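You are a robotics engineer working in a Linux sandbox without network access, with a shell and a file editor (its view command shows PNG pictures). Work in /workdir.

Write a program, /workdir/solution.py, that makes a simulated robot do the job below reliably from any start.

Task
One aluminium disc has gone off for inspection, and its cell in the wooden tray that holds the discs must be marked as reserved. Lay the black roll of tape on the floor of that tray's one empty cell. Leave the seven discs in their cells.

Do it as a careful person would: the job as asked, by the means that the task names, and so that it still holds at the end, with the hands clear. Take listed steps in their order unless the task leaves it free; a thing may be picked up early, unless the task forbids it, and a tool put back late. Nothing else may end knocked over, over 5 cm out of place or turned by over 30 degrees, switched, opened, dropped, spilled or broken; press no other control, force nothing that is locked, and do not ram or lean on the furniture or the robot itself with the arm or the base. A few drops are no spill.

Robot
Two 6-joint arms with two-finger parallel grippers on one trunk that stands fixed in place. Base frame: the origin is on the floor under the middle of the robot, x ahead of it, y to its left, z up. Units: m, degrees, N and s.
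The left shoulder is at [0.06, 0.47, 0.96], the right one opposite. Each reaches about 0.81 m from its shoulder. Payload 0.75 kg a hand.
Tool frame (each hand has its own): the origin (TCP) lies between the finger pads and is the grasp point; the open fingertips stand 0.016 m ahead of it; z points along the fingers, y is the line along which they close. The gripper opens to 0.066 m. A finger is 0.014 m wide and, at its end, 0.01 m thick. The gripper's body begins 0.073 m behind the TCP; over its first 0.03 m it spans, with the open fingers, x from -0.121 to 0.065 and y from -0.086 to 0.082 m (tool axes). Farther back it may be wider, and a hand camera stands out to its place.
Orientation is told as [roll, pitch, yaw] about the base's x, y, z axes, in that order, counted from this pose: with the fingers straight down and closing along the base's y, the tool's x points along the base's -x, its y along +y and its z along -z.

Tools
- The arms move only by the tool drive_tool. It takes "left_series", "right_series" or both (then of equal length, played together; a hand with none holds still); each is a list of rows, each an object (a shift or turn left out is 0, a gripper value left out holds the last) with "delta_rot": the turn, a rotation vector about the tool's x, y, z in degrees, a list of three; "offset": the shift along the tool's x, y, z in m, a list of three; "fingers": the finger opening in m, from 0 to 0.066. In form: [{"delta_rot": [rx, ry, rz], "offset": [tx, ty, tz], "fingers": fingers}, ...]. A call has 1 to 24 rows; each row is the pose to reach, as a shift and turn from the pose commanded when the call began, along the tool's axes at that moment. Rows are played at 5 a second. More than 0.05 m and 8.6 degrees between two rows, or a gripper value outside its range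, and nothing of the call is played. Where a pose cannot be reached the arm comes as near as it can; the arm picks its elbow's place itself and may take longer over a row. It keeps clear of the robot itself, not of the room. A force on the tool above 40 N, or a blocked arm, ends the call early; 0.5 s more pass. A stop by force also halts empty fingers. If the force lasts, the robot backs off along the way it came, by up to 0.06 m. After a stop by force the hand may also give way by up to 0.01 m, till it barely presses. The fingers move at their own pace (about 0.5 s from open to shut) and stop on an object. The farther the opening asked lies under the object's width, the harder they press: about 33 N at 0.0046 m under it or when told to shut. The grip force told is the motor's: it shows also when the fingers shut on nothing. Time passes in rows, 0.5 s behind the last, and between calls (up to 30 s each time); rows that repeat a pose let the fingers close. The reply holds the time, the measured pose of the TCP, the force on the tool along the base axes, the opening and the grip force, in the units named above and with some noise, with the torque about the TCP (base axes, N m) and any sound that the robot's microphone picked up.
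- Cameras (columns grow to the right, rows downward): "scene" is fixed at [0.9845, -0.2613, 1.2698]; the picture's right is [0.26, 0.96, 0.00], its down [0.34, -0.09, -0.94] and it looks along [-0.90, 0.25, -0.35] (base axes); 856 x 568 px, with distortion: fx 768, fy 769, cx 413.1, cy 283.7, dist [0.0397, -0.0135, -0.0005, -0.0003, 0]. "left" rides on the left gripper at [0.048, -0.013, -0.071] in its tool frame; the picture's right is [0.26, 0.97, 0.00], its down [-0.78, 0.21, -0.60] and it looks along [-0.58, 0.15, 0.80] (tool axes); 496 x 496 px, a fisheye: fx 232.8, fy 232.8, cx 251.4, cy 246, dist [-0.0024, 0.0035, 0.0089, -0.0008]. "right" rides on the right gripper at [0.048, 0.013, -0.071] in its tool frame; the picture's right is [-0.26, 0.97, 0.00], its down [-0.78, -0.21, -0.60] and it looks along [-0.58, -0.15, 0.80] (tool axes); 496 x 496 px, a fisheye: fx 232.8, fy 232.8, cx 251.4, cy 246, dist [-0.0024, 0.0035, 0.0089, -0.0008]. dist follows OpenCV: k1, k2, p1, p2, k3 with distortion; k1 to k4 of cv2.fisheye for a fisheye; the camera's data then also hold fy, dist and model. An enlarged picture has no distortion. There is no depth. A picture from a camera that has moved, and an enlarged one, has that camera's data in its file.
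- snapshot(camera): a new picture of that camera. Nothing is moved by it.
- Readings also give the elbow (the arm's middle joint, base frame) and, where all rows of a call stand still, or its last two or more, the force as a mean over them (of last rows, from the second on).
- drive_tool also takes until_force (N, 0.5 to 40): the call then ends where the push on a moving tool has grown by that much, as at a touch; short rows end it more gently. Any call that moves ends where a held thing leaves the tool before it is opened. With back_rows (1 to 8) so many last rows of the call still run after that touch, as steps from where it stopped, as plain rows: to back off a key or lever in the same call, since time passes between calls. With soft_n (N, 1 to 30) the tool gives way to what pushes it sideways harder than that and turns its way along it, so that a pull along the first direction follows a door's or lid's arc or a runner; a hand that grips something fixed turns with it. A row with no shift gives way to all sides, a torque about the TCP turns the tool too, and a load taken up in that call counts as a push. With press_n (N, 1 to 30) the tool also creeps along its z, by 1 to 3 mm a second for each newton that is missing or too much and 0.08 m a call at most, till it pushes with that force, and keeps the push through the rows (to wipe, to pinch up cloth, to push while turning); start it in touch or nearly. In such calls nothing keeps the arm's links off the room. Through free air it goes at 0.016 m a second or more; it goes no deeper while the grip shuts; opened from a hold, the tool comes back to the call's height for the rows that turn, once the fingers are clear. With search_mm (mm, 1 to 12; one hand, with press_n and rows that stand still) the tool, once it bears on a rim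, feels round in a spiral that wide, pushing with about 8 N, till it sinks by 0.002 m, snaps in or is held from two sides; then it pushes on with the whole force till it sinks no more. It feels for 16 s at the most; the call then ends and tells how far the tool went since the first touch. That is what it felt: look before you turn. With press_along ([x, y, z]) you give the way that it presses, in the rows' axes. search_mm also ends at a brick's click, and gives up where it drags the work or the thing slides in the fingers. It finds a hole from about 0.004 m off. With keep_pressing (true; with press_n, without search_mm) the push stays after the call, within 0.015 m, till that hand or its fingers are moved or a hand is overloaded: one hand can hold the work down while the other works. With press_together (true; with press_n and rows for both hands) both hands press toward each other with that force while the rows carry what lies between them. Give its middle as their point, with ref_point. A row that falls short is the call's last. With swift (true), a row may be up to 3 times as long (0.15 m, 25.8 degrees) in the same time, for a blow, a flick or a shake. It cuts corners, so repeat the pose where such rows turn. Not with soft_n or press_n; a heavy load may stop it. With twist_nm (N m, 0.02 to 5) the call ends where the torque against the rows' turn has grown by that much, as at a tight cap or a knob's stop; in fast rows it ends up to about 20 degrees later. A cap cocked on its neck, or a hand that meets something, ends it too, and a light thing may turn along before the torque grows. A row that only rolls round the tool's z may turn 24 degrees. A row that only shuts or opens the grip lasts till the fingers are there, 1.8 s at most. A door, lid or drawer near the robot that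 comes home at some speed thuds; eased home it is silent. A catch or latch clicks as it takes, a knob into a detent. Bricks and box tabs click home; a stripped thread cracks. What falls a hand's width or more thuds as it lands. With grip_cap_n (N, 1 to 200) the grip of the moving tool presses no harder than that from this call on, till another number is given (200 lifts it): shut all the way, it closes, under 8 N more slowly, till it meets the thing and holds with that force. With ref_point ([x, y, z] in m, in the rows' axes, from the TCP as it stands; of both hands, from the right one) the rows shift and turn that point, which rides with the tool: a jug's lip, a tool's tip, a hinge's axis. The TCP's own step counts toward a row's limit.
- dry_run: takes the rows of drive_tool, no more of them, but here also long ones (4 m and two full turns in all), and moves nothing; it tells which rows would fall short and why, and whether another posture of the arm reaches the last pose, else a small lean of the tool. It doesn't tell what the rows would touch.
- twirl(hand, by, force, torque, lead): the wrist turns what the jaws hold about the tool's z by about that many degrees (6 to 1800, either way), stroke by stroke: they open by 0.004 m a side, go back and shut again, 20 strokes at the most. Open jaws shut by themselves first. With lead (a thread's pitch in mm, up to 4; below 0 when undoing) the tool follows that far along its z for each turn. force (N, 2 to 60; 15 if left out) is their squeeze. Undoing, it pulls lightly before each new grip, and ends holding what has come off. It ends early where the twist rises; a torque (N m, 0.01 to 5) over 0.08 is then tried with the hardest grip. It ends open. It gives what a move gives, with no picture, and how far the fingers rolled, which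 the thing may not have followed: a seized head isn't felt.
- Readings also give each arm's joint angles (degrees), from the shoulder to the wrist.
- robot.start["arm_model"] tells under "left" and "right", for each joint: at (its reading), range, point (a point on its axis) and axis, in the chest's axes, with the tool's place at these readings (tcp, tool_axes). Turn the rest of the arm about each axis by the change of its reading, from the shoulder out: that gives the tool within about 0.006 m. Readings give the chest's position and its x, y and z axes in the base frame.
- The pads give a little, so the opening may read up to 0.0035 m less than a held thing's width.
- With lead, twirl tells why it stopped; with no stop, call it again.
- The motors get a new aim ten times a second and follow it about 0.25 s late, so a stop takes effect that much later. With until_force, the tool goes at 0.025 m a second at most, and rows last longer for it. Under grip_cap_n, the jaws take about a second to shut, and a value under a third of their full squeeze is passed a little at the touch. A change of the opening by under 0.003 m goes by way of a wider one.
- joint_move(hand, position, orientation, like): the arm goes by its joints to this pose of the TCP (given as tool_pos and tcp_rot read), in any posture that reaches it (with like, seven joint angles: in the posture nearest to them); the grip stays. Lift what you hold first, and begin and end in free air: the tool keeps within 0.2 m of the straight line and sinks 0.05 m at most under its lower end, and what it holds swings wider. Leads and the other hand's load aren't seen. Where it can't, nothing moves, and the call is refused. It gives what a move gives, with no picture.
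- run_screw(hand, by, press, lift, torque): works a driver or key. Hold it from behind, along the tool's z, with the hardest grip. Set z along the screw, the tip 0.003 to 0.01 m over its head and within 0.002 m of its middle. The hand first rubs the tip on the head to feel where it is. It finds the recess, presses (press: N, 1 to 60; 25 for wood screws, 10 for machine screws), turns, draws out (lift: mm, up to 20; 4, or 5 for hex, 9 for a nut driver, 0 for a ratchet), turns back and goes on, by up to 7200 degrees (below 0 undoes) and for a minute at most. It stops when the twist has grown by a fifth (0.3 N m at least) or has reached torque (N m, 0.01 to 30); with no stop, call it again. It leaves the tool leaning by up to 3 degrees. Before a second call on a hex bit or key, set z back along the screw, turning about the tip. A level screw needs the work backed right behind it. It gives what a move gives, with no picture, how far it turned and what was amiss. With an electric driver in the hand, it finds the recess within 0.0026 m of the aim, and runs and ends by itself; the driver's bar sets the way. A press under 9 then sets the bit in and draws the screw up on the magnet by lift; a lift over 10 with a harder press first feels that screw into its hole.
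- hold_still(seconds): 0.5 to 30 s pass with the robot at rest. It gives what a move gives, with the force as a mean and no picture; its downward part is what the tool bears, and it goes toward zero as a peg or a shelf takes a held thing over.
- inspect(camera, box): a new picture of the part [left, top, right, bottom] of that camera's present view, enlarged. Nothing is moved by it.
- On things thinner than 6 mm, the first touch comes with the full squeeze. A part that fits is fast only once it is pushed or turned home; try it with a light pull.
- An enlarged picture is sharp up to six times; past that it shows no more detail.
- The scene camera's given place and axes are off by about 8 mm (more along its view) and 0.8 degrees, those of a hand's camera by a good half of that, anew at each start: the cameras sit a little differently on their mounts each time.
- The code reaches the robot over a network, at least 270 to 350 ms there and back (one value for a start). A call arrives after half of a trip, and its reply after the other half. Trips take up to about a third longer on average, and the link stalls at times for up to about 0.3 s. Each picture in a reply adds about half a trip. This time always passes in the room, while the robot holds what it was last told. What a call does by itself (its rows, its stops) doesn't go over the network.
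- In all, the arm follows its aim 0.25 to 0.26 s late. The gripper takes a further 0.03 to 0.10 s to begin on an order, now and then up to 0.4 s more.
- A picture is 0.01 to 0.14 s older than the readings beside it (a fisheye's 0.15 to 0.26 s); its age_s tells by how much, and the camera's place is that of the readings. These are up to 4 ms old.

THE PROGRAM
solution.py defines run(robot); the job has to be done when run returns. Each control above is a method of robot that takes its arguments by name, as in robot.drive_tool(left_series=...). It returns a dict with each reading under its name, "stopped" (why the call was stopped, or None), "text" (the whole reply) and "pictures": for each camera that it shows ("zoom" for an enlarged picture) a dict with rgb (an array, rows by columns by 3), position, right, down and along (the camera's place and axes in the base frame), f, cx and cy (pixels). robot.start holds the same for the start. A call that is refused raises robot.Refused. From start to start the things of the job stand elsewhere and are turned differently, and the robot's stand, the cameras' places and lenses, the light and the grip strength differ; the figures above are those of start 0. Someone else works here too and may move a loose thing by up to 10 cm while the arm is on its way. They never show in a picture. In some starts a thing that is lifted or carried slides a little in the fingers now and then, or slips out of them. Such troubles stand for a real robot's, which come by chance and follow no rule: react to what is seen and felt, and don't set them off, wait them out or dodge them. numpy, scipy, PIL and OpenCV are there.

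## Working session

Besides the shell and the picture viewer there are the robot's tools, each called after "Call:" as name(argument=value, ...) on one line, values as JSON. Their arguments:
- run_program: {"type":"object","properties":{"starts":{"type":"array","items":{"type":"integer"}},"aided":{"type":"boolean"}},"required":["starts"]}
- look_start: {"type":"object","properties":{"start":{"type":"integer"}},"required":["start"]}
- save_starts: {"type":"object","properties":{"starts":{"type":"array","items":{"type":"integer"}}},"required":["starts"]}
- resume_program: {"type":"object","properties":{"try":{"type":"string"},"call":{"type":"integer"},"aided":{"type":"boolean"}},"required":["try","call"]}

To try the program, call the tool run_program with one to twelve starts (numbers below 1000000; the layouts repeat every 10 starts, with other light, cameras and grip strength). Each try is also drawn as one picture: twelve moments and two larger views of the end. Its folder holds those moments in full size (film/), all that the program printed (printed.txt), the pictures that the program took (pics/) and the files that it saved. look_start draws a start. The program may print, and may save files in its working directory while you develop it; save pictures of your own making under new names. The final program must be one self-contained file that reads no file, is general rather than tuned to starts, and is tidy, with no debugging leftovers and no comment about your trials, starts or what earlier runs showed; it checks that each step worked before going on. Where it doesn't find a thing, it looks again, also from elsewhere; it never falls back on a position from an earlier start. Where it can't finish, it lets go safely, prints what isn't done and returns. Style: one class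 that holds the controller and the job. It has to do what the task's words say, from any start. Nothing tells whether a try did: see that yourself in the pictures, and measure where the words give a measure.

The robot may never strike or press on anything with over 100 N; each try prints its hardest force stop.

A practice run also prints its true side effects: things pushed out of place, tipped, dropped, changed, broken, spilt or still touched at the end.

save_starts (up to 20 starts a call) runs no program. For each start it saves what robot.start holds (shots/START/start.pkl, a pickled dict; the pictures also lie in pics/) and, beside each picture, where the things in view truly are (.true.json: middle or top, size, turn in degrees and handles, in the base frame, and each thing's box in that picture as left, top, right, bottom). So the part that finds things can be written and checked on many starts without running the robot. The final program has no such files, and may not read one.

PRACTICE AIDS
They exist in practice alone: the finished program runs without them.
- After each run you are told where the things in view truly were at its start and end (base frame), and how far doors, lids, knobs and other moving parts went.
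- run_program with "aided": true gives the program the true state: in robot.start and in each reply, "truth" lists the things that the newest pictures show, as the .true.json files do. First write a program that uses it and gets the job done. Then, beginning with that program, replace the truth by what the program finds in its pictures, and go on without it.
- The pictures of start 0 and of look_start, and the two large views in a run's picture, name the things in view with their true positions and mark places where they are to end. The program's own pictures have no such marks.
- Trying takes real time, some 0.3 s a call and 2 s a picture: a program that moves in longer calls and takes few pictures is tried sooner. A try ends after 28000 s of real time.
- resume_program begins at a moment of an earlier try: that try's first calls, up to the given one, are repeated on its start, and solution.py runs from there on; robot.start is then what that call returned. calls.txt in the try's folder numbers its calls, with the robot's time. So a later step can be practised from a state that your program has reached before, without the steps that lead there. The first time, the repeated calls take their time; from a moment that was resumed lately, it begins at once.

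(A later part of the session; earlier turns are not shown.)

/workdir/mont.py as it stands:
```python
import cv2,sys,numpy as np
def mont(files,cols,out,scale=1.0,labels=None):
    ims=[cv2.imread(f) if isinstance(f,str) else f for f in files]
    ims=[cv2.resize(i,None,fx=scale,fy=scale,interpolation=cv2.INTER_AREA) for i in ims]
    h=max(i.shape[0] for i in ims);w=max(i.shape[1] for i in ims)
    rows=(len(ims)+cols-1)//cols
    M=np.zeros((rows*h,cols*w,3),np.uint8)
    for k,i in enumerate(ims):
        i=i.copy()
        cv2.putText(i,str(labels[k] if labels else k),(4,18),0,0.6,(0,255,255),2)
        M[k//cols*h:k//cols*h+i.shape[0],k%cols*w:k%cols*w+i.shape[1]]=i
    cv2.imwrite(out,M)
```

```bash
cd /workdir; cat dev/p3_hand.py dev/p4_plan.py
```

```text
    # ------------------------------------------------------------------ the hand and its camera

    @classmethod
    def attitude(cls, heading, lean):
        """Tool axes with the fingers leaning toward the heading and closing across it."""
        return Rotation.from_euler("yz", [-lean, heading], degrees=True).as_matrix() @ cls.DOWN

    def bearing(self, hand, point):
        away = point - self.SHOULDER[hand]
        return np.degrees(np.arctan2(away[1], away[0]))

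    def reading(self, hand):
        angles = Rotation.from_euler("xyz", self.state[hand + "_tcp_rot"], degrees=True)
        return np.array(self.state[hand + "_tool_pos"]), angles.as_matrix() @ self.DOWN

    def pose(self, hand):
        """The tool's true pose: its reading, corrected by what the last picture showed."""
        p, R = self.reading(hand)
        return p + self.UP * self.lift_error[hand], R @ self.turn_error[hand]

    def opening(self, hand):
        return self.state[hand + "_grip_width"]

    def finger_points(self, side, opening, depths):
        """The corners of one finger's cross-sections at these distances from its tip."""
        points = []
        for depth in depths:
            back = 0.001 + self.FLARE_BACK * depth + (0.008 if depth > 0.046 else 0)
            near = self.TIP_NEAR + self.FLARE_NEAR * depth + (0.001 if depth > 0.046 else 0)
            far = self.TIP_FAR + self.FLARE_FAR * depth
            points += [[x, side * (opening / 2 + y), self.TIP_Z - depth]
                       for x in (far, near) for y in (0, back)]
        return np.array(points)

    def tool_view(self, view, hand):
        """The same picture with the camera's pose in the tool frame."""
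        return dict(view, p=self.lens_p[hand] + self.lens_shift[hand], R=self.lens_R[hand])

    def calibrate_lens(self, hand, views):
        """Finds where the camera truly sits from the outline of the wide open fingertips."""
        points, outward = [], []
        for side in (-1, 1):
            near = np.array([self.TIP_NEAR, side * (self.WIDE / 2 + 0.0005), self.TIP_Z])
            far = np.array([self.TIP_FAR, near[1], self.TIP_Z])
            for share in np.linspace(0.04, 1, 12):
                points += [near + 0.025 * share * np.array([self.FLARE_NEAR, side * self.FLARE_BACK, -1]),
                           far + 0.025 * share * np.array([self.FLARE_FAR, side * 0.12, -1]),
                           near + share * (far - near)]
                outward += [[1, 0, 0], [0, -side, 0], [0, -side, 0]]
        points, outward = np.array(points), np.array(outward)
        brightest = np.max([view["light"] for view in views], 0)
        view = dict(views[0], p=self.lens_p[hand], R=self.lens_R[hand], light=brightest)

        def score(shifts, reach):
            return np.tanh(self.contrast(view, points - shifts[:, None], outward, reach)[0] / 0.8).mean(1)

        shifts = self.grid(*[np.arange(-0.015, 0.0151, 0.0015)] * 3)
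        shift, value = self.climb(lambda s: score(s, 1.3), shifts[score(shifts, 3).argmax()], [0.0015] * 3)
        if value > max(self.lens_score[hand], 0.45):
            self.lens_shift[hand], self.lens_score[hand] = shift, value

    def hide(self, view, points):
        """Marks the part of a picture that these points enclose as out of sight."""
        outline = cv2.convexHull(np.round(self.project(view, points)).astype(np.int32))
        cv2.fillConvexPoly(view["clear"], outline, 0)
        cv2.polylines(view["clear"], [outline], True, 0, 6)

    def look(self, hand):
        """A picture from the hand, with the fingers masked and the camera's true pose."""
        view = self.make_view(self.robot.snapshot(camera=hand)["pictures"][hand])
        if self.opening(hand) > self.WIDE - 0.001 and len(self.open_views[hand]) < 4:
            self.open_views[hand].append(view)
            self.calibrate_lens(hand, self.open_views[hand])
        inside = self.tool_view(view, hand)
        view["clear"][int(view["cy"] + 0.8 * view["f"]):] = 0
        for side in (-1, 1):
            for depths in (np.linspace(0, 0.045, 4), np.linspace(0.047, 0.085, 4)):
                self.hide(inside, self.finger_points(side, self.opening(hand), depths))

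        read_R = view["R"] @ self.lens_R[hand].T
        read_p = view["p"] - read_R @ self.lens_p[hand]

        def place_camera():
            p, R = read_p + self.UP * self.lift_error[hand], read_R @ self.turn_error[hand]
            view.update(p=p + R @ inside["p"], R=R @ inside["R"], tool=(p, R))

        place_camera()
        holes = self.fit_hole_grid(view, view["p"] + 0.08 * view["R"][:, 2])
        if holes:
            swing = 0.0
            if self.grid_direction is not None:
                swing = (self.grid_direction - holes["direction"] + np.pi / 4) % (np.pi / 2) - np.pi / 4
            R = self.turn([0, 0, swing]) @ holes["tilt"] @ view["tool"][1]
            lift = self.TABLE + holes["height"] - (R @ inside["p"])[2] - read_p[2]
            if Rotation.from_matrix(read_R.T @ R).magnitude() < 0.22 and abs(lift) < 0.05:
                self.turn_error[hand], self.lift_error[hand] = read_R.T @ R, lift
                place_camera()
                rays = holes["rays"] @ (self.turn([0, 0, swing]) @ holes["tilt"]).T
                view.update(levelled=True, holes=view["p"] - rays * holes["height"] / rays[:, 2:])
        return view

    def look_at_scene(self):
        view = self.make_view(self.robot.snapshot(camera="scene")["pictures"]["scene"])
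        view.update(self.scene_pose)
        return view

    # ------------------------------------------------------------------ moving

    def drive(self, hand, p, R, pace):
        """One call toward a true pose; tells why it was stopped. Sag cancels out of the rows."""
        here, axes = self.pose(hand)
        shift = self.turn_error[hand] @ axes.T @ (self.reachable(hand, p, R) - here)
        spin = self.turn_error[hand] @ Rotation.from_matrix(axes.T @ R).as_rotvec(degrees=True)
        count = min(int(max(np.linalg.norm(shift) / pace, np.linalg.norm(spin) / 5)) + 1, 23)
        rows = [dict(offset=(shift * k / count).tolist(), delta_rot=(spin * k / count).tolist())
                for k in range(1, count + 1)]
        self.state = self.robot.drive_tool(**{hand + "_series": rows + rows[-1:]})
        return self.state["stopped"]

    def set_fingers(self, hand, opening):
        rows = [dict(fingers=float(opening))] * 2
        self.state = self.robot.drive_tool(**{hand + "_series": rows})

    def holds_roll(self, hand):
        return 0.011 < self.opening(hand) < 0.028

    def reach_margin(self, hand, p, R):
        """How far the wrist stays inside the arm's reach at a true pose of the tool."""
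        wrist = p - self.UP * self.lift_error[hand] - self.HAND_LENGTH * R @ self.turn_error[hand][2]
        return self.WRIST_REACH - np.linalg.norm(wrist - self.SHOULDER[hand])

    def reachable(self, hand, p, R):
        """The place, drawn level toward the shoulder as far as the arm's reach asks."""
        inward = self.attitude(self.bearing(hand, p), 0)[:, 0]
        for _ in range(4):
            p = p + inward * max(0.004 - self.reach_margin(hand, p, R), 0)
        return p

    def rise(self, hand, height):
        """Goes straight up to at least this height."""
        start, R = self.pose(hand)
        for _ in range(4):
            if self.pose(hand)[0][2] > height - 0.004:
                return True
            if self.drive(hand, np.r_[start[:2], height], R, 0.008 if self.holds_roll(hand) else 0.02):
                break
        return self.pose(hand)[0][2] > height - 0.008

    def glide(self, hand, p, R, height):
        """Goes level till it is over a place; False if something holds it up.

        Joint friction lets the tool sink when it sets off sideways, so low paths go in short
        stages, and each stage makes good the height lost.
        """
        stage = 0.025 if self.holds_roll(hand) else 0.3
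        for _ in range(30):
            here, axes = self.pose(hand)
            level = max(here[2], height)
            way = self.reachable(hand, np.r_[p[:2], level], R)[:2] - here[:2]
            spin = Rotation.from_matrix(R @ axes.T).as_rotvec()
            length = max(np.linalg.norm(way), 0.1 * np.linalg.norm(spin))
            if length < 0.008:
                return True
            share = 1 / np.ceil(length / stage)
            goal, axes = np.r_[here[:2] + share * way, level], self.turn(share * spin) @ axes
            goal = self.reachable(hand, goal, axes)
            if (self.drive(hand, goal, axes, 0.012 if self.holds_roll(hand) else 0.03)
                    or np.linalg.norm((goal - self.pose(hand)[0])[:2]) > 0.02):
                break
        return False

    def lower(self, hand, p, R, axis):
        """Comes down on a pose in short steps till it is there or bears; tells what is left."""
        free, stalls = None, 0
        left = (self.pose(hand)[0] - p) @ axis
        for _ in range(int(left / 0.004) + 8):
            here, axes = self.pose(hand)
            aside = p - here + left * axis
            step = (aside * (np.linalg.norm(aside) > 0.0025)
                    - axis * np.clip(left, 0.003, max(0.005, left / 4)))
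            if Rotation.from_matrix(axes.T @ R).magnitude() > 0.04:
                axes = R
            if left < 0.001 or stalls == 2 or self.drive(hand, here + step, axes, 0.005):
                break
            gained = (here - self.pose(hand)[0]) @ axis
            left -= gained
            push = np.array(self.state[hand + "_contact_force"]) @ axis
            if gained > 0.003:
                free = min(free or np.inf, max(push, 7))
            if push > (free or 10) + 10:
                break
            stalls = stalls + 1 if gained < 0.0012 and push > (free or 8) + 1.5 else 0
        return (self.pose(hand)[0] - p) @ axis

    def travel(self, hand, p, R, height):
        """Goes to over a pose at no less than this height, higher if something is in the way."""
        here, axes = self.pose(hand)
        spin = Rotation.from_matrix(R @ axes.T).as_rotvec()
        for height in height + np.arange(0, 0.16, 0.05):
            start, end = (np.r_[place[:2], max(here[2], height)] for place in (here, p))
            if all(self.room(start + share * (end - start), self.turn(share * spin) @ axes,
                             self.opening(hand)) > 0 for share in np.linspace(0.1, 0.9, 6)):
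                break
        return any(self.rise(hand, height) and self.glide(hand, p, R, height) for _ in range(2))

    def fly(self, hand, p, R):
        """Takes the empty hand to a pose well clear of everything."""
        self.rise(hand, self.DISC_TOP + 0.07)
        here, axes = self.pose(hand)
        spin = Rotation.from_matrix(R @ axes.T).as_rotvec()
        if any(self.room(here + share * (p - here), self.turn(share * spin) @ axes, self.WIDE) < 0.5
               for share in np.linspace(0.1, 0.9, 6)):
            self.travel(hand, p, R, p[2])
        for _ in range(3):
            here, axes = self.pose(hand)
            miss = np.linalg.norm(p - here) + 0.1 * Rotation.from_matrix(axes.T @ R).magnitude()
            if miss < 0.025 or self.drive(hand, p, R, 0.03):
                break

    def park(self, hand):
        """Takes an arm up and back to its own side."""
        rest = np.array([0.28, np.sign(self.SHOULDER[hand][1]) * 0.37, self.TABLE + 0.30])
        self.fly(hand, rest, self.attitude(self.bearing(hand, rest), 0))

    def take_hand(self, hand):
        """Makes this hand the working one, with the other out of its way."""
        if hand != self.hand:
            self.park("left" if hand == "right" else "right")
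            self.hand = hand

    def view_from(self, target, distance, swing=0.0):
        """Looks at a place from as nearly straight above as the working arm can."""
        hand = self.hand
        for lean in range(0, 55, 5):
            R = self.attitude(self.bearing(hand, target) + swing, lean)
            p = target - distance * R[:, 2] - R @ self.lens_p[hand]
            if self.reach_margin(hand, p, R) > 0.02:
                break
        for p in p + self.UP * np.arange(0, 0.16, 0.03)[:, None]:
            p = self.reachable(hand, p, R)
            if self.room(p, R, self.WIDE) > 0.9:
                break
        self.fly(hand, p, R)
        return self.look(hand)

    def sweep(self):
        """Pictures of the whole bench from high up, each with the place that it looks at."""
        for hand in sorted(self.SHOULDER, key=lambda hand: hand != self.hand):
            self.take_hand(hand)
            for heading in np.array([-65, -40, -10, 25]) * np.sign(self.SHOULDER[hand][1]):
                ahead = -self.attitude(heading, 0)[:, 0]
                p = np.r_[(self.SHOULDER[hand] + 0.42 * ahead)[:2], self.TABLE + 0.24]
                self.fly(hand, p, self.attitude(heading, 20))
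                yield self.look(hand), p + 0.08 * ahead

    # ------------------------------------------------------------------ planning

    def map_obstacles(self, views):
        """Points that fill the tray, and wooden things that stand on the table in all pictures."""
        axes = self.turn([0, 0, self.cell["yaw"]])
        origin = np.r_[self.cell["p"][:2], 0]
        ticks = np.arange(-0.0605, 0.0606, 0.0055)
        block = self.grid(ticks, ticks, np.linspace(self.TABLE + 0.004, self.WALL_TOP, 7))
        in_wall = np.abs(block[:, :2]).max(1) > self.CELL_HALF
        disc = self.grid(ticks, ticks, [self.DISC_TOP])
        disc = disc[np.hypot(disc[:, 0], disc[:, 1]) < self.DISC_RADIUS + 0.003]
        places = self.cell["places"]
        tray = [block[in_wall]] + [np.r_[block, disc] + np.r_[place * self.CELL_PITCH, 0]
                                   for place in places]
        tray = np.concatenate(tray) @ axes.T + origin

        ticks, heights = np.arange(-0.45, 0.451, 0.01), self.TABLE + np.arange(0.008, 0.17, 0.015)
        space = (self.grid(ticks, ticks, heights) + origin).reshape(-1, len(heights), 3)
        space = space[cKDTree(tray[:, :2]).query(space[:, 0, :2])[0] > 0.06]
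        wooden, empty = np.zeros(space.shape[:2]), np.zeros(space.shape[:2], bool)
        for view in views:
            pixels = self.project(view, space)
            clear, yellow, light = (self.sample(view[layer], pixels)
                                    for layer in ("clear", "yellow", "light"))
            wooden += (clear > 0.9) & (yellow > 0.04)
            empty |= (clear > 0.9) & (yellow < 0.015) & (light < self.GLARE)
        standing = (wooden >= 2) & ~np.logical_or.accumulate(empty, 1)
        standing &= wooden[:, :1] >= 1
        self.obstacles = cKDTree(np.r_[tray, space[standing]])

    def room(self, p, R, opening):
        """The hand's clearance from obstacles and table, as a share of what is comfortable."""
        if self.obstacles is None:
            return 1
        depths = [0, 0.008, 0.016, 0.025, 0.035, 0.045, 0.055, 0.07]
        fingers = np.concatenate([self.finger_points(side, opening, depths) for side in (-1, 1)])
        body = self.grid(np.linspace(-0.121, 0.065, 10), np.linspace(-0.086, 0.086, 9), [-0.073])
        fingers, body = p + fingers @ R.T, p + body @ R.T
        finger_gap = self.obstacles.query(fingers, distance_upper_bound=0.03)[0].min()
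        body_gap = self.obstacles.query(body, distance_upper_bound=0.04)[0].min()
        return min((finger_gap - 0.003) / 0.009, (body_gap - 0.008) / 0.02,
                   (body[:, 2].min() - self.TABLE - 0.003) / 0.015, 1)

    def hold(self, lean, side):
        """The roll's middle and axis in the tool frame, with one finger central in its bore."""
        slope = np.radians(lean)
        depth = 0.015 - 0.002 * lean / 45
        tip = self.TIP_NEAR - self.TIP_FAR
        rear = -depth * np.tan(slope + np.arctan(self.FLARE_NEAR))
        front = tip * np.cos(slope) + (depth - tip * np.sin(slope)) * max(
            np.tan(-np.arctan(self.FLARE_FAR) - slope), 0)
        R = self.attitude(0, lean)
        middle = np.array([(rear + front) / 2 + 0.004 * np.sin(slope), side * 0.0245, depth - self.HEIGHT / 2])
        return dict(p=[self.TIP_NEAR, 0, self.TIP_Z] + R.T @ middle, n=R.T @ self.UP)

    def tool_for(self, held, middle, normal, heading, extra_lean=0.0):
        """The tool pose that puts a roll, held so, at this place with this axis."""
        level = self.attitude(heading, np.degrees(self.lean_of(held)))
        R = self.align(level @ held["n"], normal) @ level
        R = self.attitude(heading, extra_lean) @ self.attitude(heading, 0).T @ R
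        return middle - R @ held["p"], R

    def rate(self, hand, p, R, opening, lift):
        """Worst of reach and room at a pose and over it: 1 is comfortable, below 0 won't do."""
        margin = min(self.reach_margin(hand, p + self.UP * h, R) for h in (0, lift))
        reach = min(margin / 0.012, 0.85 + 0.15 * margin / 0.04)
        return reach if reach < 0 else min(reach, self.room(p, R, opening))

    def laying_pose(self, held, spot, way):
        """The tool pose at which a roll, held so and laid in this way, touches down on a spot."""
        slant = np.radians(abs(way["extra_lean"]))
        middle = spot + way["shift"] + self.UP * (self.HEIGHT / 2 * np.cos(slant) + self.OUTER * np.sin(slant))
        return self.tool_for(held, middle, self.UP, way["heading"], way["extra_lean"])

    def plan_laying(self, hand, held, spot, extra_leans=(0, 4, 8)):
        """The best way to lay a roll, held so, on a spot, or None."""
        bearing = self.bearing(hand, spot)
        inward = self.attitude(bearing, 0)[:, 0]
        options = self.grid(np.arange(-60, 61, 15), extra_leans, [0, 0.004, 0.008], [0, 0.004])
        costs = np.abs(options) @ [0.001, 0.03, 25, 15]
        best, bar = None, -np.inf
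        for (swing, extra_lean, short, aside), cost in zip(options[np.argsort(costs)], np.sort(costs)):
            if 1 - cost <= bar:
                break
            across = np.sign(held["p"][1]) * self.attitude(bearing + swing, 0)[:, 1]
            way = dict(heading=bearing + swing, extra_lean=extra_lean,
                       shift=short * inward + aside * across)
            rating = self.rate(hand, *self.laying_pose(held, spot, way), self.RELEASE, self.HOVER - spot[2])
            if rating >= 0 and rating - cost > bar:
                best, bar = dict(way, score=rating - cost), rating - cost
        return best

    def plan_grasp(self, hand, roll, spot):
        """The grasp that is best both for picking the roll up and for laying it on the spot."""
        bearing = self.bearing(hand, roll["p"])
        lift = max(self.HOVER + self.HEIGHT / 2 - roll["p"][2], 0.03)
        best = dict(score=-np.inf)
        for lean in range(0, 56, 5):
            for side in (-1, 1):
                effort = 0.004 * lean + 0.0006 * max(lean - 35, 0) ** 2
                if 1 - effort <= best["score"]:
                    return best
                kind, held = (hand, side, lean // 15), self.hold(lean, side)
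                effort += 0.08 * max(self.grasps_tried.count(kind) - 1, 0)
                way = self.plan_laying(hand, held, spot)
                for swing in np.arange(-90, 91, 15) if way else []:
                    cost = effort + 0.001 * abs(swing) + 1 - way["score"]
                    if 1 - cost > best["score"]:
                        p, R = self.tool_for(held, roll["p"], roll["n"], bearing + swing)
                        rating = self.rate(hand, p, R, self.PINCH, lift)
                        if rating >= 0 and rating - cost > best["score"]:
                            best = dict(score=rating - cost, hand=hand, roll=roll, held=held,
                                        spot=spot, heading=bearing + swing, kind=kind)
        return best

    def best_plan(self, roll, spot):
        """The best grasp with either hand; a roll that stands on its rim has two faces to try."""
        faces = (1, -1) if roll["n"][2] < 0.2 else (1,)
        plans = [self.plan_grasp(hand, dict(roll, n=face * roll["n"]), spot)
                 for hand in self.SHOULDER for face in faces]
        return max(plans, key=lambda plan: plan["score"] + 0.1 * (plan.get("hand") == self.hand))

    def free_spots(self, views, roll):
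        """Bare places on the table, told by a full square of holes, nearest to the roll first."""
        spots = [roll["p"]]
        for holes in (view["holes"] for view in views if view["levelled"]):
            around = cKDTree(holes).query_ball_point(holes, 1.6 * self.HOLE_PITCH, return_length=True)
            for spot in sorted(holes[around >= 9], key=lambda spot: np.linalg.norm(spot - roll["p"])):
                if np.linalg.norm(spots - spot, axis=1).min() > 0.055:
                    spots.append(spot)
        return sorted(spots[1:], key=lambda spot: np.linalg.norm(spot - roll["p"]))[:8]

    def choose_plan(self, roll, views):
        """Straight to the cell if that is comfortable, else first to a better place on the table."""
        self.map_obstacles(views)
        plan = self.best_plan(roll, self.cell["p"])
        for spot in self.free_spots(views, roll) if plan["score"] < 0.1 else []:
            there = dict(p=spot + self.UP * self.HEIGHT / 2, n=self.UP)
            if self.best_plan(there, self.cell["p"])["score"] > 0.25:
                relay = self.best_plan(roll, spot)
                if relay["score"] > plan["score"]:
                    return relay
        return plan if "hand" in plan else None

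    def nearest_hand(self, *places):
        return min(self.SHOULDER, key=lambda hand: np.linalg.norm(places - self.SHOULDER[hand], axis=1).max())
```

```bash
cd /workdir; cat dev/p5_job.py dev/p8_run.py dev/p9_dev.py
```

```text
    # ------------------------------------------------------------------ the job

    def __init__(self, robot):
        self.robot, self.state = robot, robot.start
        self.lens_p, self.lens_R = {}, {}
        for hand in self.SHOULDER:
            view, (p, R) = self.make_view(robot.start["pictures"][hand]), self.reading(hand)
            self.lens_p[hand], self.lens_R[hand] = R.T @ (view["p"] - p), R.T @ view["R"]
        self.lens_shift = {hand: np.zeros(3) for hand in self.SHOULDER}
        self.lens_score = {hand: 0.0 for hand in self.SHOULDER}
        self.open_views = {hand: [] for hand in self.SHOULDER}
        self.turn_error = {hand: np.eye(3) for hand in self.SHOULDER}
        self.lift_error = {hand: 0.0 for hand in self.SHOULDER}
        self.grid_direction, self.scene_pose = None, {}
        self.hand = self.cell = self.obstacles = self.last_seen = self.scene_discs = None
        self.grasp_pose, self.grasps_tried = None, []

    def first_sight(self):
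        """Finds the cell, and if it can the roll, roughly."""
        scene = self.look_at_scene()
        self.cell = self.find_cell(scene, [0.55, 0], 0.7)
        holes = self.fit_hole_grid(scene, self.cell["p"] if self.cell else [0.5, 0])
        if holes and holes["count"] >= 20:
            self.grid_direction = holes["direction"]
            self.scene_pose = dict(R=holes["tilt"] @ scene["R"],
                                   p=np.r_[scene["p"][:2], self.TABLE + holes["height"]])
            scene.update(self.scene_pose)
            self.cell = self.find_cell(scene, [0.55, 0], 0.7)
        if self.cell is None:
            cells = (self.find_cell(view, place, 0.4) for view, place in self.sweep())
            self.cell = next(filter(None, cells), None)
        if self.cell:
            roll = self.find_roll(scene, self.cell["p"], 0.4)
            self.last_seen = roll["p"] if roll else None

    def survey_cell(self):
        """Looks at the cell from the working hand. A new place counts once it is seen twice."""
        rival = None
        for swing in (0, 25, -25, 0):
            view = self.view_from((rival or self.cell)["p"], 0.24, swing)
            cell = self.find_cell(view, self.cell["p"], 0.4)
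            if cell and any(np.linalg.norm(cell["p"] - known["p"]) < 0.04
                            for known in (self.cell, rival) if known):
                self.cell = cell
                break
            rival = cell or rival
        return view

    def roll_hints(self, survey):
        """Places where the roll may be, each costlier to come by than the one before."""
        roll = self.find_roll(survey, self.cell["p"], 0.3)
        if roll:
            yield roll["p"]
        if self.last_seen is not None:
            yield self.last_seen
        roll = self.find_roll(self.look_at_scene(), self.cell["p"], 0.45)
        if roll:
            yield roll["p"]
        yield self.cell["p"]
        for view, place in self.sweep():
            roll = self.find_roll(view, place, 0.35)
            if roll:
                yield roll["p"]

    def locate_roll(self, survey):
        """The roll's pose from a picture taken close over it, and that picture."""
        for place in self.roll_hints(survey):
            if np.linalg.norm(place - self.SHOULDER[self.hand]) > 0.76:
                self.take_hand(self.nearest_hand(place))
            for swing in (0, 25, -25):
                view = self.view_from(place, 0.2, swing)
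                roll = self.find_roll(view, place, 0.22)
                if roll and np.linalg.norm(roll["p"] - place) < 0.05:
                    self.last_seen = roll["p"]
                    return roll, view
                place = roll["p"] if roll else place
        return None, None

    def lies_in_cell(self, roll):
        return (roll["level"] and roll["p"][2] > self.CELL_FLOOR
                and self.cell_offset(roll) < self.CELL_HALF - self.OUTER)

    def find_plan(self, roll, views):
        """A plan; if none shows, further pictures narrow down what is in the way."""
        plan = self.choose_plan(roll, views)
        for swing in (45, -45):
            if plan is None:
                views = views + [self.view_from(roll["p"], 0.24, swing)]
                plan = self.choose_plan(roll, views)
        return plan

    def pick_up(self, plan):
        """Closes in under the camera's eye and pinches the roll's wall; False if that fails."""
        hand, roll = self.hand, plan["roll"]
        self.set_fingers(hand, self.PINCH)
        p, R = self.tool_for(plan["held"], roll["p"], roll["n"], plan["heading"])
        hover = p + roll["n"] * 0.06
        if not self.travel(hand, hover, R, max(hover[2], self.DISC_TOP + 0.06)):
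            return False
        for above, axis in ((0.06, self.UP), (0.03, roll["n"])):
            if self.lower(hand, p + roll["n"] * above, R, axis) > 0.02:
                return False
            view = dict(self.look(hand), glossy=True)
            seen = self.fit_roll(view, roll["p"], roll["n"], roll["level"])
            if seen["score"] < self.TRACK_MATCH or np.linalg.norm(seen["p"] - roll["p"]) > 0.012:
                return False
            roll = seen
            p, R = self.tool_for(plan["held"], roll["p"], roll["n"], plan["heading"])
        if self.lower(hand, p, R, roll["n"]) > 0.006:
            return False
        self.grasp_pose = self.pose(hand)
        self.set_fingers(hand, 0)
        return self.holds_roll(hand)

    def see_hold(self, held):
        """How the roll sits in the fingers now; None if it is gone or has slid too far."""
        if not self.holds_roll(self.hand):
            return None
        seen = self.fit_hold(self.tool_view(self.look(self.hand), self.hand), held)
        return seen if seen["score"] > self.TRACK_MATCH else None

    def carry_height(self, held):
        """The tool's height at which the roll, held so, passes over walls and discs."""
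        R = self.pose(self.hand)[1]
        lowest = (self.circle(held, self.OUTER) - held["n"] * self.HEIGHT / 2) @ R[2]
        return self.CARRY - lowest.min()

    def tray_has_moved(self):
        """Whether the scene camera sees discs, but none where it saw one before."""
        discs = self.find_discs(self.look_at_scene(), self.cell["p"], 0.3)
        shifts = np.linalg.norm(discs[:, None] - self.scene_discs, axis=2)
        return shifts.size > 0 and shifts.min() > 0.01

    def lay_down(self, held, spot):
        """Lifts the roll and sets it on a spot, watching how it sits; False if that fails."""
        hand = self.hand
        self.rise(hand, max(self.carry_height(held), self.pose(hand)[0][2] + 0.02))
        held = self.see_hold(held)
        for _ in range(4):
            way = held and self.plan_laying(hand, held, spot, (0, -4, 4, -8, 8, -14, 14, -22, 22))
            if not way:
                break
            p, R = self.laying_pose(held, spot, way)
            height = max(p[2] + self.CARRY - spot[2], self.carry_height(held))
            if not (self.travel(hand, p, R, height) and self.holds_roll(hand)) or self.tray_has_moved():
                break
            self.last_seen = spot
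            self.lower(hand, p + self.UP * (self.HOVER - spot[2]), R, self.UP)
            before, held = held, self.see_hold(held)
            if held and np.linalg.norm(held["p"] - before["p"]) < 0.005 and held["n"] @ before["n"] > 0.99:
                return self.lower(hand, p - 0.002 * self.UP, R, self.UP) < 0.009
        return False

    def put_back(self):
        """Sets the roll down, by touch, where it was picked up."""
        hand, (p, R) = self.hand, self.grasp_pose
        if np.linalg.norm((self.pose(hand)[0] - p)[:2]) > 0.02:
            self.travel(hand, p, R, self.CARRY + 0.07)
        here = self.pose(hand)[0]
        self.last_seen = np.r_[here[:2], self.TABLE]
        self.lower(hand, np.r_[here[:2], p[2]], R, self.UP)

    def let_go(self):
        """Frees the roll, if it is in the fingers, and takes the hand up clear of it."""
        hand = self.hand
        if self.opening(hand) < self.RELEASE:
            self.set_fingers(hand, max(self.RELEASE, self.opening(hand) + 0.011))
        self.rise(hand, max(self.pose(hand)[0][2] + 0.03, self.DISC_TOP + 0.05))
        self.set_fingers(hand, self.WIDE)

    def do_job(self):
        """Returns what is left undone, or None."""
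        self.first_sight()
        if self.cell is None:
            return "the tray's empty cell was not found"
        places = [self.cell["p"]] + ([] if self.last_seen is None else [self.last_seen])
        self.take_hand(self.nearest_hand(*places))
        for attempts_left in range(10, -1, -1):
            survey = self.survey_cell()
            scene = self.look_at_scene()
            self.scene_discs = self.find_discs(scene, self.cell["p"], 0.3)
            roll, view = self.locate_roll(survey)
            if roll is None:
                return "the roll of tape was not found"
            if self.lies_in_cell(roll):
                return None
            plan = self.find_plan(roll, [scene, survey, view])
            if plan is None or not attempts_left:
                break
            if plan["hand"] != self.hand:
                self.take_hand(plan["hand"])
                continue
            self.grasps_tried.append(plan["kind"])
            laid = self.pick_up(plan) and self.lay_down(plan["held"], plan["spot"])
            if not laid and self.holds_roll(self.hand):
                self.put_back()
            self.let_go()
        return "the roll of tape could not be laid in the empty cell"

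    def run(self):
        try:
            undone = self.do_job()
        except self.robot.Refused as refusal:
            undone = f"the roll isn't laid, as the robot refused a call ({refusal})"
        with suppress(self.robot.Refused):
            if self.hand and self.holds_roll(self.hand):
                self.put_back()
                self.let_go()
            if self.hand:
                self.park(self.hand)
        print(f"Not done: {undone}." if undone else "Done: the roll lies in the empty cell.")


def run(robot):
    TapeJob(robot).run()


import pickle, time
np.set_printoptions(suppress=True, precision=3, linewidth=170, legacy='1.25')
class Dev(TapeJob):
    n = 0
    def __init__(self, robot):
        self.truth = {}
        self.note(robot.start)
        outer = self
        class R:
            start = robot.start; Refused = robot.Refused
            def __getattr__(s, name):
                def call(**kw):
                    rep = getattr(robot, name)(**kw); outer.note(rep); outer.calls += 1; return rep
                return call
        self.calls = 0
        super().__init__(R())
    def note(self, rep):
        for t in rep.get('truth') or []:
            if 'name' in t: self.truth[t['name']] = t
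    def true(self, what):
        t = self.truth.get('insulating tape roll' if what == 'tape' else 'disc tray cell 1')
        return np.array(t.get('centre', t.get('top'))) if t else np.full(3, np.nan)
    def look(self, hand):
        v = super().look(hand)
        d = {k: x for k, x in v.items() if k not in ('light', 'yellow', 'clear')}
        d.update(clear8=(v['clear'] > .5), hand=hand, opening=self.opening(hand), lens=(self.lens_p[hand] + self.lens_shift[hand], self.lens_R[hand]), truth=dict(self.truth), cell=self.cell)
        pickle.dump(d, open(f'v{self.n:02d}.pkl', 'wb'))
        t = self.truth.get('insulating tape roll', {})
        print(f'LOOK v{self.n:02d} #{self.calls}', hand, v['levelled'], 'tool', v['tool'][0], 'E', Rotation.from_matrix(self.turn_error[hand]).as_rotvec(degrees=True).round(1), 'dz', round(self.lift_error[hand] * 1000, 1), 'lens', (self.lens_shift[hand] * 1000).round(1), round(float(self.lens_score[hand]), 2), 'TAPE', t.get('centre'), t.get('tilt'))
        self.n += 1
        return v
    def drive(self, hand, p, R, *a, **kw):
        p0 = self.pose(hand)[0]
        s = super().drive(hand, p, R, *a, **kw)
        q, A = self.pose(hand)
        print(f'  drive #{self.calls}', hand[0], self.state['time_s'], 'by', ((p - p0) * 1000).round(0), 'err', ((q - p) * 1000).round(1), round(np.degrees(Rotation.from_matrix(A.T @ R).magnitude()), 1), 'F', self.state[hand + '_contact_force'], 'w', self.opening(hand), 'mg', round(self.reach_margin(hand, q, A) * 1000), s or '')
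        return s
    def E(self, r, what='tape'):
        return None if not r else ((r['p'] - self.true(what)) * 1000).round(1)
    def find_roll(self, view, *a):
        r = super().find_roll(view, *a)
        print('FIND roll', view['model'], r and (r['p'], 'err', self.E(r), 'sc', round(float(r['score']), 2), r['level'], r['n']))
        return r
    def find_cell(self, view, *a):
        r = super().find_cell(view, *a)
        print('FIND cell', view['model'], r and (r['p'], 'err', self.E(r, 'cell'), 'sc', round(float(r['score']), 2), len(r['places'])))
        return r
    def fit_roll(self, view, *a):
        r = super().fit_roll(view, *a)
        import sys
        if sys._getframe(1).f_code.co_name in ('pick_up', 'see_hold'): print('TRACK', self.E(r) if r['p'][2] > .5 else 'inhand', round(float(r['score']), 2))
        return r
    def tray_has_moved(self):
        r = super().tray_has_moved(); print('TRAYMOVED', r, len(self.scene_discs)); return r
    def put_back(self, *a):
        print('PUTBACK'); super().put_back(*a)
    def see_hold(self, held):
        h = super().see_hold(held)
        p, R = self.pose(self.hand)
        if h is None: print('HOLD None', self.opening(self.hand)); return h
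        print('HOLD', (h['p'] * 1000).round(1), 'was', (held['p'] * 1000).round(1), 'lean', np.degrees(np.arctan2(-h['n'][0], -h['n'][2])).round(1), 'side', np.degrees(np.arcsin(h['n'][1])).round(1), 'sc', round(float(h.get('score', 0)), 2), 'err', self.E(dict(p=p + R @ h['p'])), 'tilt', np.degrees(np.arccos((R @ h['n'])[2])).round(1))
        return h
    def choose_plan(self, roll, views):
        t = time.process_time(); p = super().choose_plan(roll, views)
        pickle.dump(dict(obs=self.obstacles.data, plan=p, roll=roll, cell=self.cell), open(f'plan{self.n:02d}.pkl', 'wb'))
        print('PLAN', p and (p['hand'], 'sc', round(float(p['score']), 2), 'lean', np.degrees(np.arctan2(-p['held']['n'][0], -p['held']['n'][2])).round(), 'side', np.sign(p['held']['p'][1]), 'swing', round(p['heading'] - self.bearing(p['hand'], roll['p'])), p['spot']), 'cpu', round(time.process_time() - t, 1))
        return p
    def plan_laying(self, hand, held, spot, *a):
        w = super().plan_laying(hand, held, spot, *a)
        if a: print('WAY', w and (round(float(w['score']), 2), 'swing', round(w['heading'] - self.bearing(hand, spot)), 'extra', w['extra_lean'], w['shift'] * 1000))
        return w
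    def lower(self, *a):
        r = super().lower(*a); print('LOWER left', round(r * 1000, 1)); return r
    def pick_up(self, *a):
        r = super().pick_up(*a); print('PICK', r, self.opening(self.hand)); return r
    def lay_down(self, *a):
        r = super().lay_down(*a); print('LAY', r, self.opening(self.hand)); return r
    def lies_in_cell(self, roll):
        r = super().lies_in_cell(roll); print('INCELL', r, ((roll['p'] - self.cell['p']) @ self.turn([0, 0, self.cell['yaw']]) * 1000).round(1)); return r

def run(robot):
    import io, contextlib
    with open('log.txt', 'w', buffering=1) as f, contextlib.redirect_stdout(f):
        Dev(robot).run()
    L = open('log.txt').read().splitlines()
    print(' | '.join(l[:60] for l in L if l.split()[0] in ('PLAN', 'PICK', 'LAY', 'PUTBACK', 'Done:', 'Not')))
```

```bash
cd /workdir; ls runs | tail -30; cat dev/x_stuck.py; echo ----; cat dev/x_rim.py; echo ----; cat dev/x_fall.py; echo; sed -n 1,200p runs/013_start12/log.txt | cut -c1-190 | tail -60
```

```text
008_start16
008_start17
008_start18
008_start19
009_start11
009_start12
009_start13
009_start14
009_start15
009_start18
010_start20
010_start21
010_start24
010_start26
010_start27
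010_start29
011_start22
011_start23
011_start28
011_start30
011_start36
011_start39
012_start19
012_start25
012_start32
012_start37
013_start12
013_start19
013_start26
014_start12

def run(robot):
    J = Dev(robot); hand = 'right'
    print(robot.start['right_joint angles'], robot.start['right_elbow'], robot.start['right_tool_pos'], robot.start['right_tcp_rot'])
    rest = np.array([0.28, -0.37, 1.2]); R = J.attitude(J.bearing(hand, rest), 0)
    rpy = Rotation.from_matrix(R @ J.DOWN).as_euler('xyz', degrees=True)
    for kw in (dict(position=rest.tolist(), orientation=rpy.tolist(), like=[20, 0, 0, 80, 0, 100, 0]),):
        try:
            s = robot.joint_move(hand=hand, **kw); print(s['text'][:900]); print(s['right_joint angles'], s['right_elbow'])
        except robot.Refused as e: print('REFUSED', e)
----

class Rim(Dev):
    """the first grasp leans 45 degrees and stands the roll on its rim"""
    stood = False
    def hold(self, lean, side):
        return super().hold(lean if self.stood else 45, side)
    def lay_down(self, held, spot):
        if self.stood: return super().lay_down(held, spot)
        hand = self.hand
        p0, R0 = self.pose(hand); mid = p0 + R0 @ held['p']
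        self.rise(hand, 1.02)
        held = self.see_hold(held)
        if not held: return False
        self.stood = True
        mid[2] = self.TABLE + self.OUTER
        opts = []
        for h in range(-180, 180, 15):
            for tip in (-90, 90):
                if abs((h - self.bearing(hand, mid) + 180) % 360 - 180) > 100: continue
                p, R = self.tool_for(held, mid, self.UP, h, tip)
                if R[2, 2] < -.5: opts.append((self.rate(hand, p, R, .04, .08) - .001 * abs(h - self.bearing(hand, mid)), h, tip))
        sc, h, tip = max(opts); print('DROP rim', sc, h, tip)
        p, R = self.tool_for(held, mid, self.UP, h, tip)
        self.travel(hand, p, R, 1.03); self.lower(hand, p - .001 * self.UP, R, self.UP)
        self.set_fingers(hand, .027); self.set_fingers(hand, .031)
        p, R = self.pose(hand); n = R @ held['n']
        self.drive(hand, p + .035 * n + .005 * self.UP, R, .004)
        return False

def run(robot):
    import io, contextlib
    with open('log.txt', 'w', buffering=1) as f, contextlib.redirect_stdout(f):
        Rim(robot).run()
    L = open('log.txt').read().splitlines()
    print(' | '.join(l[:45] for l in L if l.split()[0] in ('PLAN', 'PICK', 'LAY', 'PUTBACK', 'Done:', 'Not', 'DROP')))
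----

class Fall(Dev):
    """blind scene camera; first roll searches fail; first plan is a relay; tray seems moved once"""
    finds = 0; plans = 0; checks = 0
    def look_at_scene(self):
        v = super().look_at_scene(); v['clear'] = v['clear'] * 0; v['clear'][5:9, 5:9] = 1; return v
    def find_roll(self, view, *a):
        self.finds += view['model'] == 'fisheye'
        return None if view['model'] == 'fisheye' and self.finds <= 4 else super().find_roll(view, *a)
    def plan_grasp(self, hand, roll, spot):
        p = super().plan_grasp(hand, roll, spot)
        if not self.grasps_tried and spot is self.cell['p']: p['score'] = -np.inf; p.pop('hand', 0)
        return p
    def tray_has_moved(self):
        self.checks += 1
        return super().tray_has_moved() or self.checks == 2

def run(robot):
    import io, contextlib
    with open('log.txt', 'w', buffering=1) as f, contextlib.redirect_stdout(f):
        Fall(robot).run()
    L = open('log.txt').read().splitlines()
    print(' | '.join(l[:45] for l in L if l.split()[0] in ('PLAN', 'PICK', 'LAY', 'PUTBACK', 'Done:', 'Not', 'DROP')))

  drive #118 r 192.0 by [-40. 150. -42.] err [  36.4 -130.    42.3] 33.9 F [7.4, 7.8, 8.7] w 0.0658 mg -1 
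  drive #119 r 193.3 by [-36. 130. -42.] err [  31.8 -113.    41.8] 29.5 F [11.8, 11.0, 15.6] w 0.0658 mg 0 
  drive #120 r 194.7 by [-32. 113. -42.] err [ 28.  -92.6  36.7] 24.6 F [8.3, 8.7, 12.8] w 0.0658 mg 0 
LOOK v18 #121 right True tool [0.471 0.003 1.102] E [-0.9 -0.2 -1.7] dz -2.5 lens [ 0.8  4.4 -6.6] 0.72 TAPE [0.371, -0.012, 0.935] 90
FIND roll fisheye None
  drive #122 r 197.8 by [-80. 118. -37.] err [  80.4 -112.7   28.3] 34.0 F [-7.1, -9.4, -5.4] w 0.0658 mg 0 
  drive #123 r 198.8 by [-80. 113. -28.] err [  77.4 -107.9   32.8] 32.7 F [8.1, 8.5, 10.2] w 0.0658 mg -1 
  drive #124 r 199.9 by [-77. 108. -33.] err [  76.2 -102.    26.7] 31.7 F [6.3, 6.0, 6.0] w 0.0658 mg -1 
LOOK v19 #125 right True tool [0.466 0.019 1.096] E [-1.3  0.7 -1.6] dz -3.9 lens [ 0.8  4.4 -6.6] 0.72 TAPE [0.371, -0.012, 0.935] 90
FIND roll fisheye None
  drive #126 r 203.1 by [   6. -418.   50.] err [ -9.  415.5 -39. ] 54.2 F [12.2, 14.7, 14.9] w 0.0658 mg 0 
  drive #127 r 204.1 by [   9. -415.   39.] err [ -8.5 414.  -39.9] 53.8 F [8.7, 10.4, 11.5] w 0.0658 mg 0 
  drive #128 r 205.2 by [   9. -414.   40.] err [ -6.  411.3 -46.2] 52.8 F [5.3, 7.2, 4.3] w 0.0658 mg 0 
LOOK v20 #129 right True tool [0.467 0.012 1.095] E [-1.2  0.2 -1.6] dz -2.3 lens [ 0.8  4.4 -6.6] 0.72 TAPE [0.371, -0.012, 0.935] 90
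FIND roll fisheye None
  drive #130 r 208.4 by [ -27. -662.   45.] err [ 26.2 660.  -40.5] 86.7 F [10.2, 12.6, 11.5] w 0.0658 mg 0 
  drive #131 r 209.5 by [ -26. -660.   41.] err [ 27.  659.2 -46.6] 86.3 F [-9.8, -9.7, -10.0] w 0.0658 mg 0 
  drive #132 r 210.6 by [ -27. -659.   47.] err [ 28.7 658.  -47.1] 86.1 F [2.5, 4.0, 0.5] w 0.0658 mg 0 
LOOK v21 #133 right True tool [0.469 0.009 1.093] E [-0.9  0.  -1.8] dz -2.1 lens [ 0.8  4.4 -6.6] 0.72 TAPE [0.371, -0.012, 0.935] 90
FIND roll fisheye None
  drive #134 r 212.5 by [-189. -380.  107.] err [ 188.2  377.1 -103.4] 48.1 F [10.1, 10.6, 7.0] w 0.0658 mg 0 
  drive #135 r 213.5 by [-188. -377.  103.] err [ 187.6  374.8 -104. ] 47.4 F [-7.1, -8.1, -10.4] w 0.0658 mg 0 
  drive #136 r 214.6 by [-188. -375.  104.] err [ 186.8  372.  -104.5] 46.6 F [7.5, 8.2, 3.0] w 0.0658 mg 0 
  drive #137 l 217.6 by [ -42. -282.  -61.] err [ 0.   2.7 -2. ] 0.6 F [-5.5, 12.2, -7.9] w 0.0658 mg 97 
LOOK v22 #138 left True tool [0.237 0.094 1.141] E [ 2.  -1.3 -2.2] dz 2.8 lens [-1.8 -1.3 -5.7] 0.71 TAPE [0.371, -0.012, 0.935] 90
FIND roll fisheye (array([ 0.386, -0.021,  0.907]), 'err', array([ 14.6,  -9.4, -27.6]), 'sc', 0.69, False, array([ 0.412, -0.07 ,  0.908]))
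  drive #139 l 222.5 by [151. -97. -96.] err [-27.5  -5.5  30.3] 4.7 F [-18.5, 14.5, 4.9] w 0.0658 mg 42 
  drive #140 l 224.0 by [ 28.   5. -30.] err [-15.3 -10.   19.2] 4.3 F [-24.9, 10.9, 14.7] w 0.0658 mg 41 
  drive #141 l 225.2 by [ 15.  10. -19.] err [-13.8  -9.5  16.6] 4.0 F [-23.5, 2.7, 22.3] w 0.0658 mg 40 
LOOK v23 #142 left True tool [ 0.375 -0.013  1.062] E [ 1.8 -1.2 -2.5] dz 4.0 lens [-1.8 -1.3 -5.5] 0.76 TAPE [0.371, -0.012, 0.935] 90
FIND roll fisheye None
  drive #143 l 229.5 by [  6.   9. -18.] err [-8.2 -8.6 11.1] 16.1 F [-28.8, 7.0, 17.0] w 0.0658 mg 39 
  drive #144 l 230.6 by [  8.   9. -11.] err [-8.3 -8.8 10.7] 15.6 F [-28.8, 6.5, 18.0] w 0.0658 mg 39 
  drive #145 l 231.6 by [  8.   9. -11.] err [-8.7 -8.9 10.3] 15.3 F [-29.0, 6.6, 18.9] w 0.0658 mg 39 
LOOK v24 #146 left True tool [ 0.372 -0.013  1.053] E [ 2.  -1.  -2.4] dz 2.5 lens [-1.8 -1.3 -5.4] 0.77 TAPE [0.371, -0.012, 0.935] 90
FIND roll fisheye (array([ 0.373, -0.012,  0.932]), 'err', array([ 1.6, -0.2, -2.5]), 'sc', 0.67, False, array([ 0.848, -0.53 ,  0.004]))
INCELL False [161.6 -17.6   4.5]
PLAN ('right', 'sc', 0.13, 'lean', 55.0, 'side', -1.0, 'swing', 90, array([ 0.476, -0.138,  0.928])) cpu 7.7
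  drive #147 l 243.1 by [-93. 384. 146.] err [  89.  -377.7 -146. ] 33.4 F [-10.3, 16.4, -5.6] w 0.0658 mg 43 stopped in row 2 (left hand): the force on the tool passed its limit at 40 N (th
  drive #148 r 244.4 by [ -22. -139.   41.] err [ 22.6 136.1 -39.5] 18.1 F [9.0, 8.9, 5.0] w 0.0658 mg 0 
  drive #149 r 245.5 by [ -23. -136.   40.] err [ 23.5 133.3 -41.6] 17.7 F [-9.7, -8.2, -12.0] w 0.0658 mg 0 
  drive #150 r 246.5 by [ -24. -133.   42.] err [ 23.  129.4 -39.6] 16.8 F [7.3, 8.2, 3.2] w 0.0658 mg 0 
LOOK v25 #151 right True tool [ 0.495 -0.028  1.066] E [-0.7  0.3 -1.7] dz -1.3 lens [ 0.8  4.4 -6.6] 0.72 TAPE [0.371, -0.012, 0.935] 90
FIND cell fisheye None
  drive #152 r 249.0 by [ -15. -129.   39.] err [ 17.2 122.5 -42.8] 11.4 F [-2.1, -1.7, -9.8] w 0.0658 mg 0 
  drive #153 r 250.1 by [ -17. -122.   43.] err [ 16.3 116.  -37.7] 10.0 F [10.3, 11.9, 1.4] w 0.0658 mg 0 
  drive #154 r 251.2 by [ -16. -116.   38.] err [ 17.6 111.3 -37.5] 9.9 F [-14.5, -10.5, -18.0] w 0.0658 mg 0 
LOOK v26 #155 right True tool [ 0.498 -0.045  1.065] E [-1.2  0.3 -1.8] dz -2.0 lens [ 0.8  4.4 -6.6] 0.72 TAPE [0.371, -0.012, 0.935] 90
FIND cell fisheye None
  drive #156 r 253.4 by [ -33. -109.   38.] err [ 32.9 105.3 -38.1] 39.9 F [-0.9, 0.2, -8.8] w 0.0658 mg -1 
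  drive #157 r 254.5 by [ -33. -105.   38.] err [ 32.9 102.  -38.1] 38.6 F [1.7, 1.9, -8.5] w 0.0658 mg 0 
  drive #158 r 255.5 by [ -33. -102.   38.] err [ 35.4  95.8 -31.8] 37.0 F [-12.6, -13.8, -18.8] w 0.0658 mg 0 
LOOK v27 #159 right True tool [ 0.5   -0.058  1.072] E [-1.2  0.5 -1.9] dz -1.7 lens [ 0.8  4.4 -6.6] 0.72 TAPE [0.371, -0.012, 0.935] 90
FIND cell fisheye None
  drive #160 r 257.7 by [-28. -99.  32.] err [ 27.8  94.8 -28. ] 12.0 F [2.4, 0.5, -7.0] w 0.0658 mg 0 
  drive #161 r 258.7 by [-28. -95.  28.] err [ 27.5  94.3 -29.5] 11.8 F [-2.7, -4.8, -12.8] w 0.0658 mg -1 
  drive #162 r 259.8 by [-28. -94.  29.] err [ 27.7  88.1 -19.5] 10.9 F [10.0, 6.8, 2.6] w 0.0658 mg 0 
LOOK v28 #163 right True tool [ 0.5   -0.068  1.084] E [-1.2  0.6 -2. ] dz -1.8 lens [ 0.8  4.4 -6.6] 0.72 TAPE [0.371, -0.012, 0.935] 90
FIND cell fisheye (array([ 0.475, -0.138,  0.928]), 'err', array([-0.4, -3.7,  0. ]), 'sc', 1.0, 6)
FIND roll fisheye (array([ 0.37 , -0.021,  0.944]), 'err', array([-1.5, -8.8,  8.8]), 'sc', 0.68, False, array([-0.847,  0.531,  0.026]))
```

```bash
cd /workdir; cat runs/013_start12/calls.txt | cut -c1-200 | sed -n 55,90p; cat dev/lib.py; cat dev/show.py
```

```text
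55 97.4 s drive_tool
56 98.9 s drive_tool
57 100.1 s drive_tool
58 101.8 s drive_tool
59 103.1 s drive_tool
60 105.9 s drive_tool
61 107.6 s drive_tool
62 109.9 s drive_tool
63 111.4 s drive_tool
64 112.6 s drive_tool
65 113.9 s drive_tool
66 114.9 s drive_tool
67 115.3 s snapshot
68 117.5 s drive_tool
69 118.7 s drive_tool
70 120.0 s drive_tool
71 120.3 s snapshot
72 124.7 s drive_tool
73 126.5 s drive_tool
74 128.3 s drive_tool
75 128.7 s snapshot
76 132.0 s drive_tool
77 133.9 s drive_tool
78 136.6 s drive_tool
79 137.0 s snapshot
80 138.0 s snapshot
81 140.6 s drive_tool
82 142.0 s drive_tool
83 143.0 s drive_tool
84 143.4 s snapshot
85 146.1 s drive_tool
86 147.2 s drive_tool
87 148.3 s drive_tool
88 148.7 s snapshot
89 151.4 s drive_tool
90 152.6 s drive_tool
import sys,pickle,json,time,glob,numpy as np
sys.path.insert(0,'/workdir')
from mont import mont
exec(''.join(open(f).read() for f in sorted(glob.glob('/workdir/dev/p[0-5]_*.py'))))
np.set_printoptions(suppress=True,linewidth=170,precision=3,legacy='1.25')
J=TapeJob.__new__(TapeJob)
def loadv(f):
    d=pickle.load(open(f,'rb')); v=J.make_view(d); v.update({k:x for k,x in d.items()}); v['clear']=d['clear8'].astype(np.float32); return v
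import sys,pickle,numpy as np,cv2
sys.path.insert(0,'.')
from mont import mont
ims=[];L=[]
for a in sys.argv[1:]:
    d,ks=a.split(':')
    for k in ks.split(','):
        v=pickle.load(open(f'runs/{d}/v{int(k):02d}.pkl','rb')); im=v['rgb'][:,:,::-1].copy()
        cs,_=cv2.findContours(v['clear8'].astype(np.uint8),cv2.RETR_LIST,cv2.CHAIN_APPROX_NONE); cv2.drawContours(im,cs,-1,(0,200,0),1)
        ims.append(im);L.append(d.split('start')[1]+':'+k)
mont(ims,min(4,len(ims)),'m1.png',.8 if len(ims)>4 else 1,L)
```

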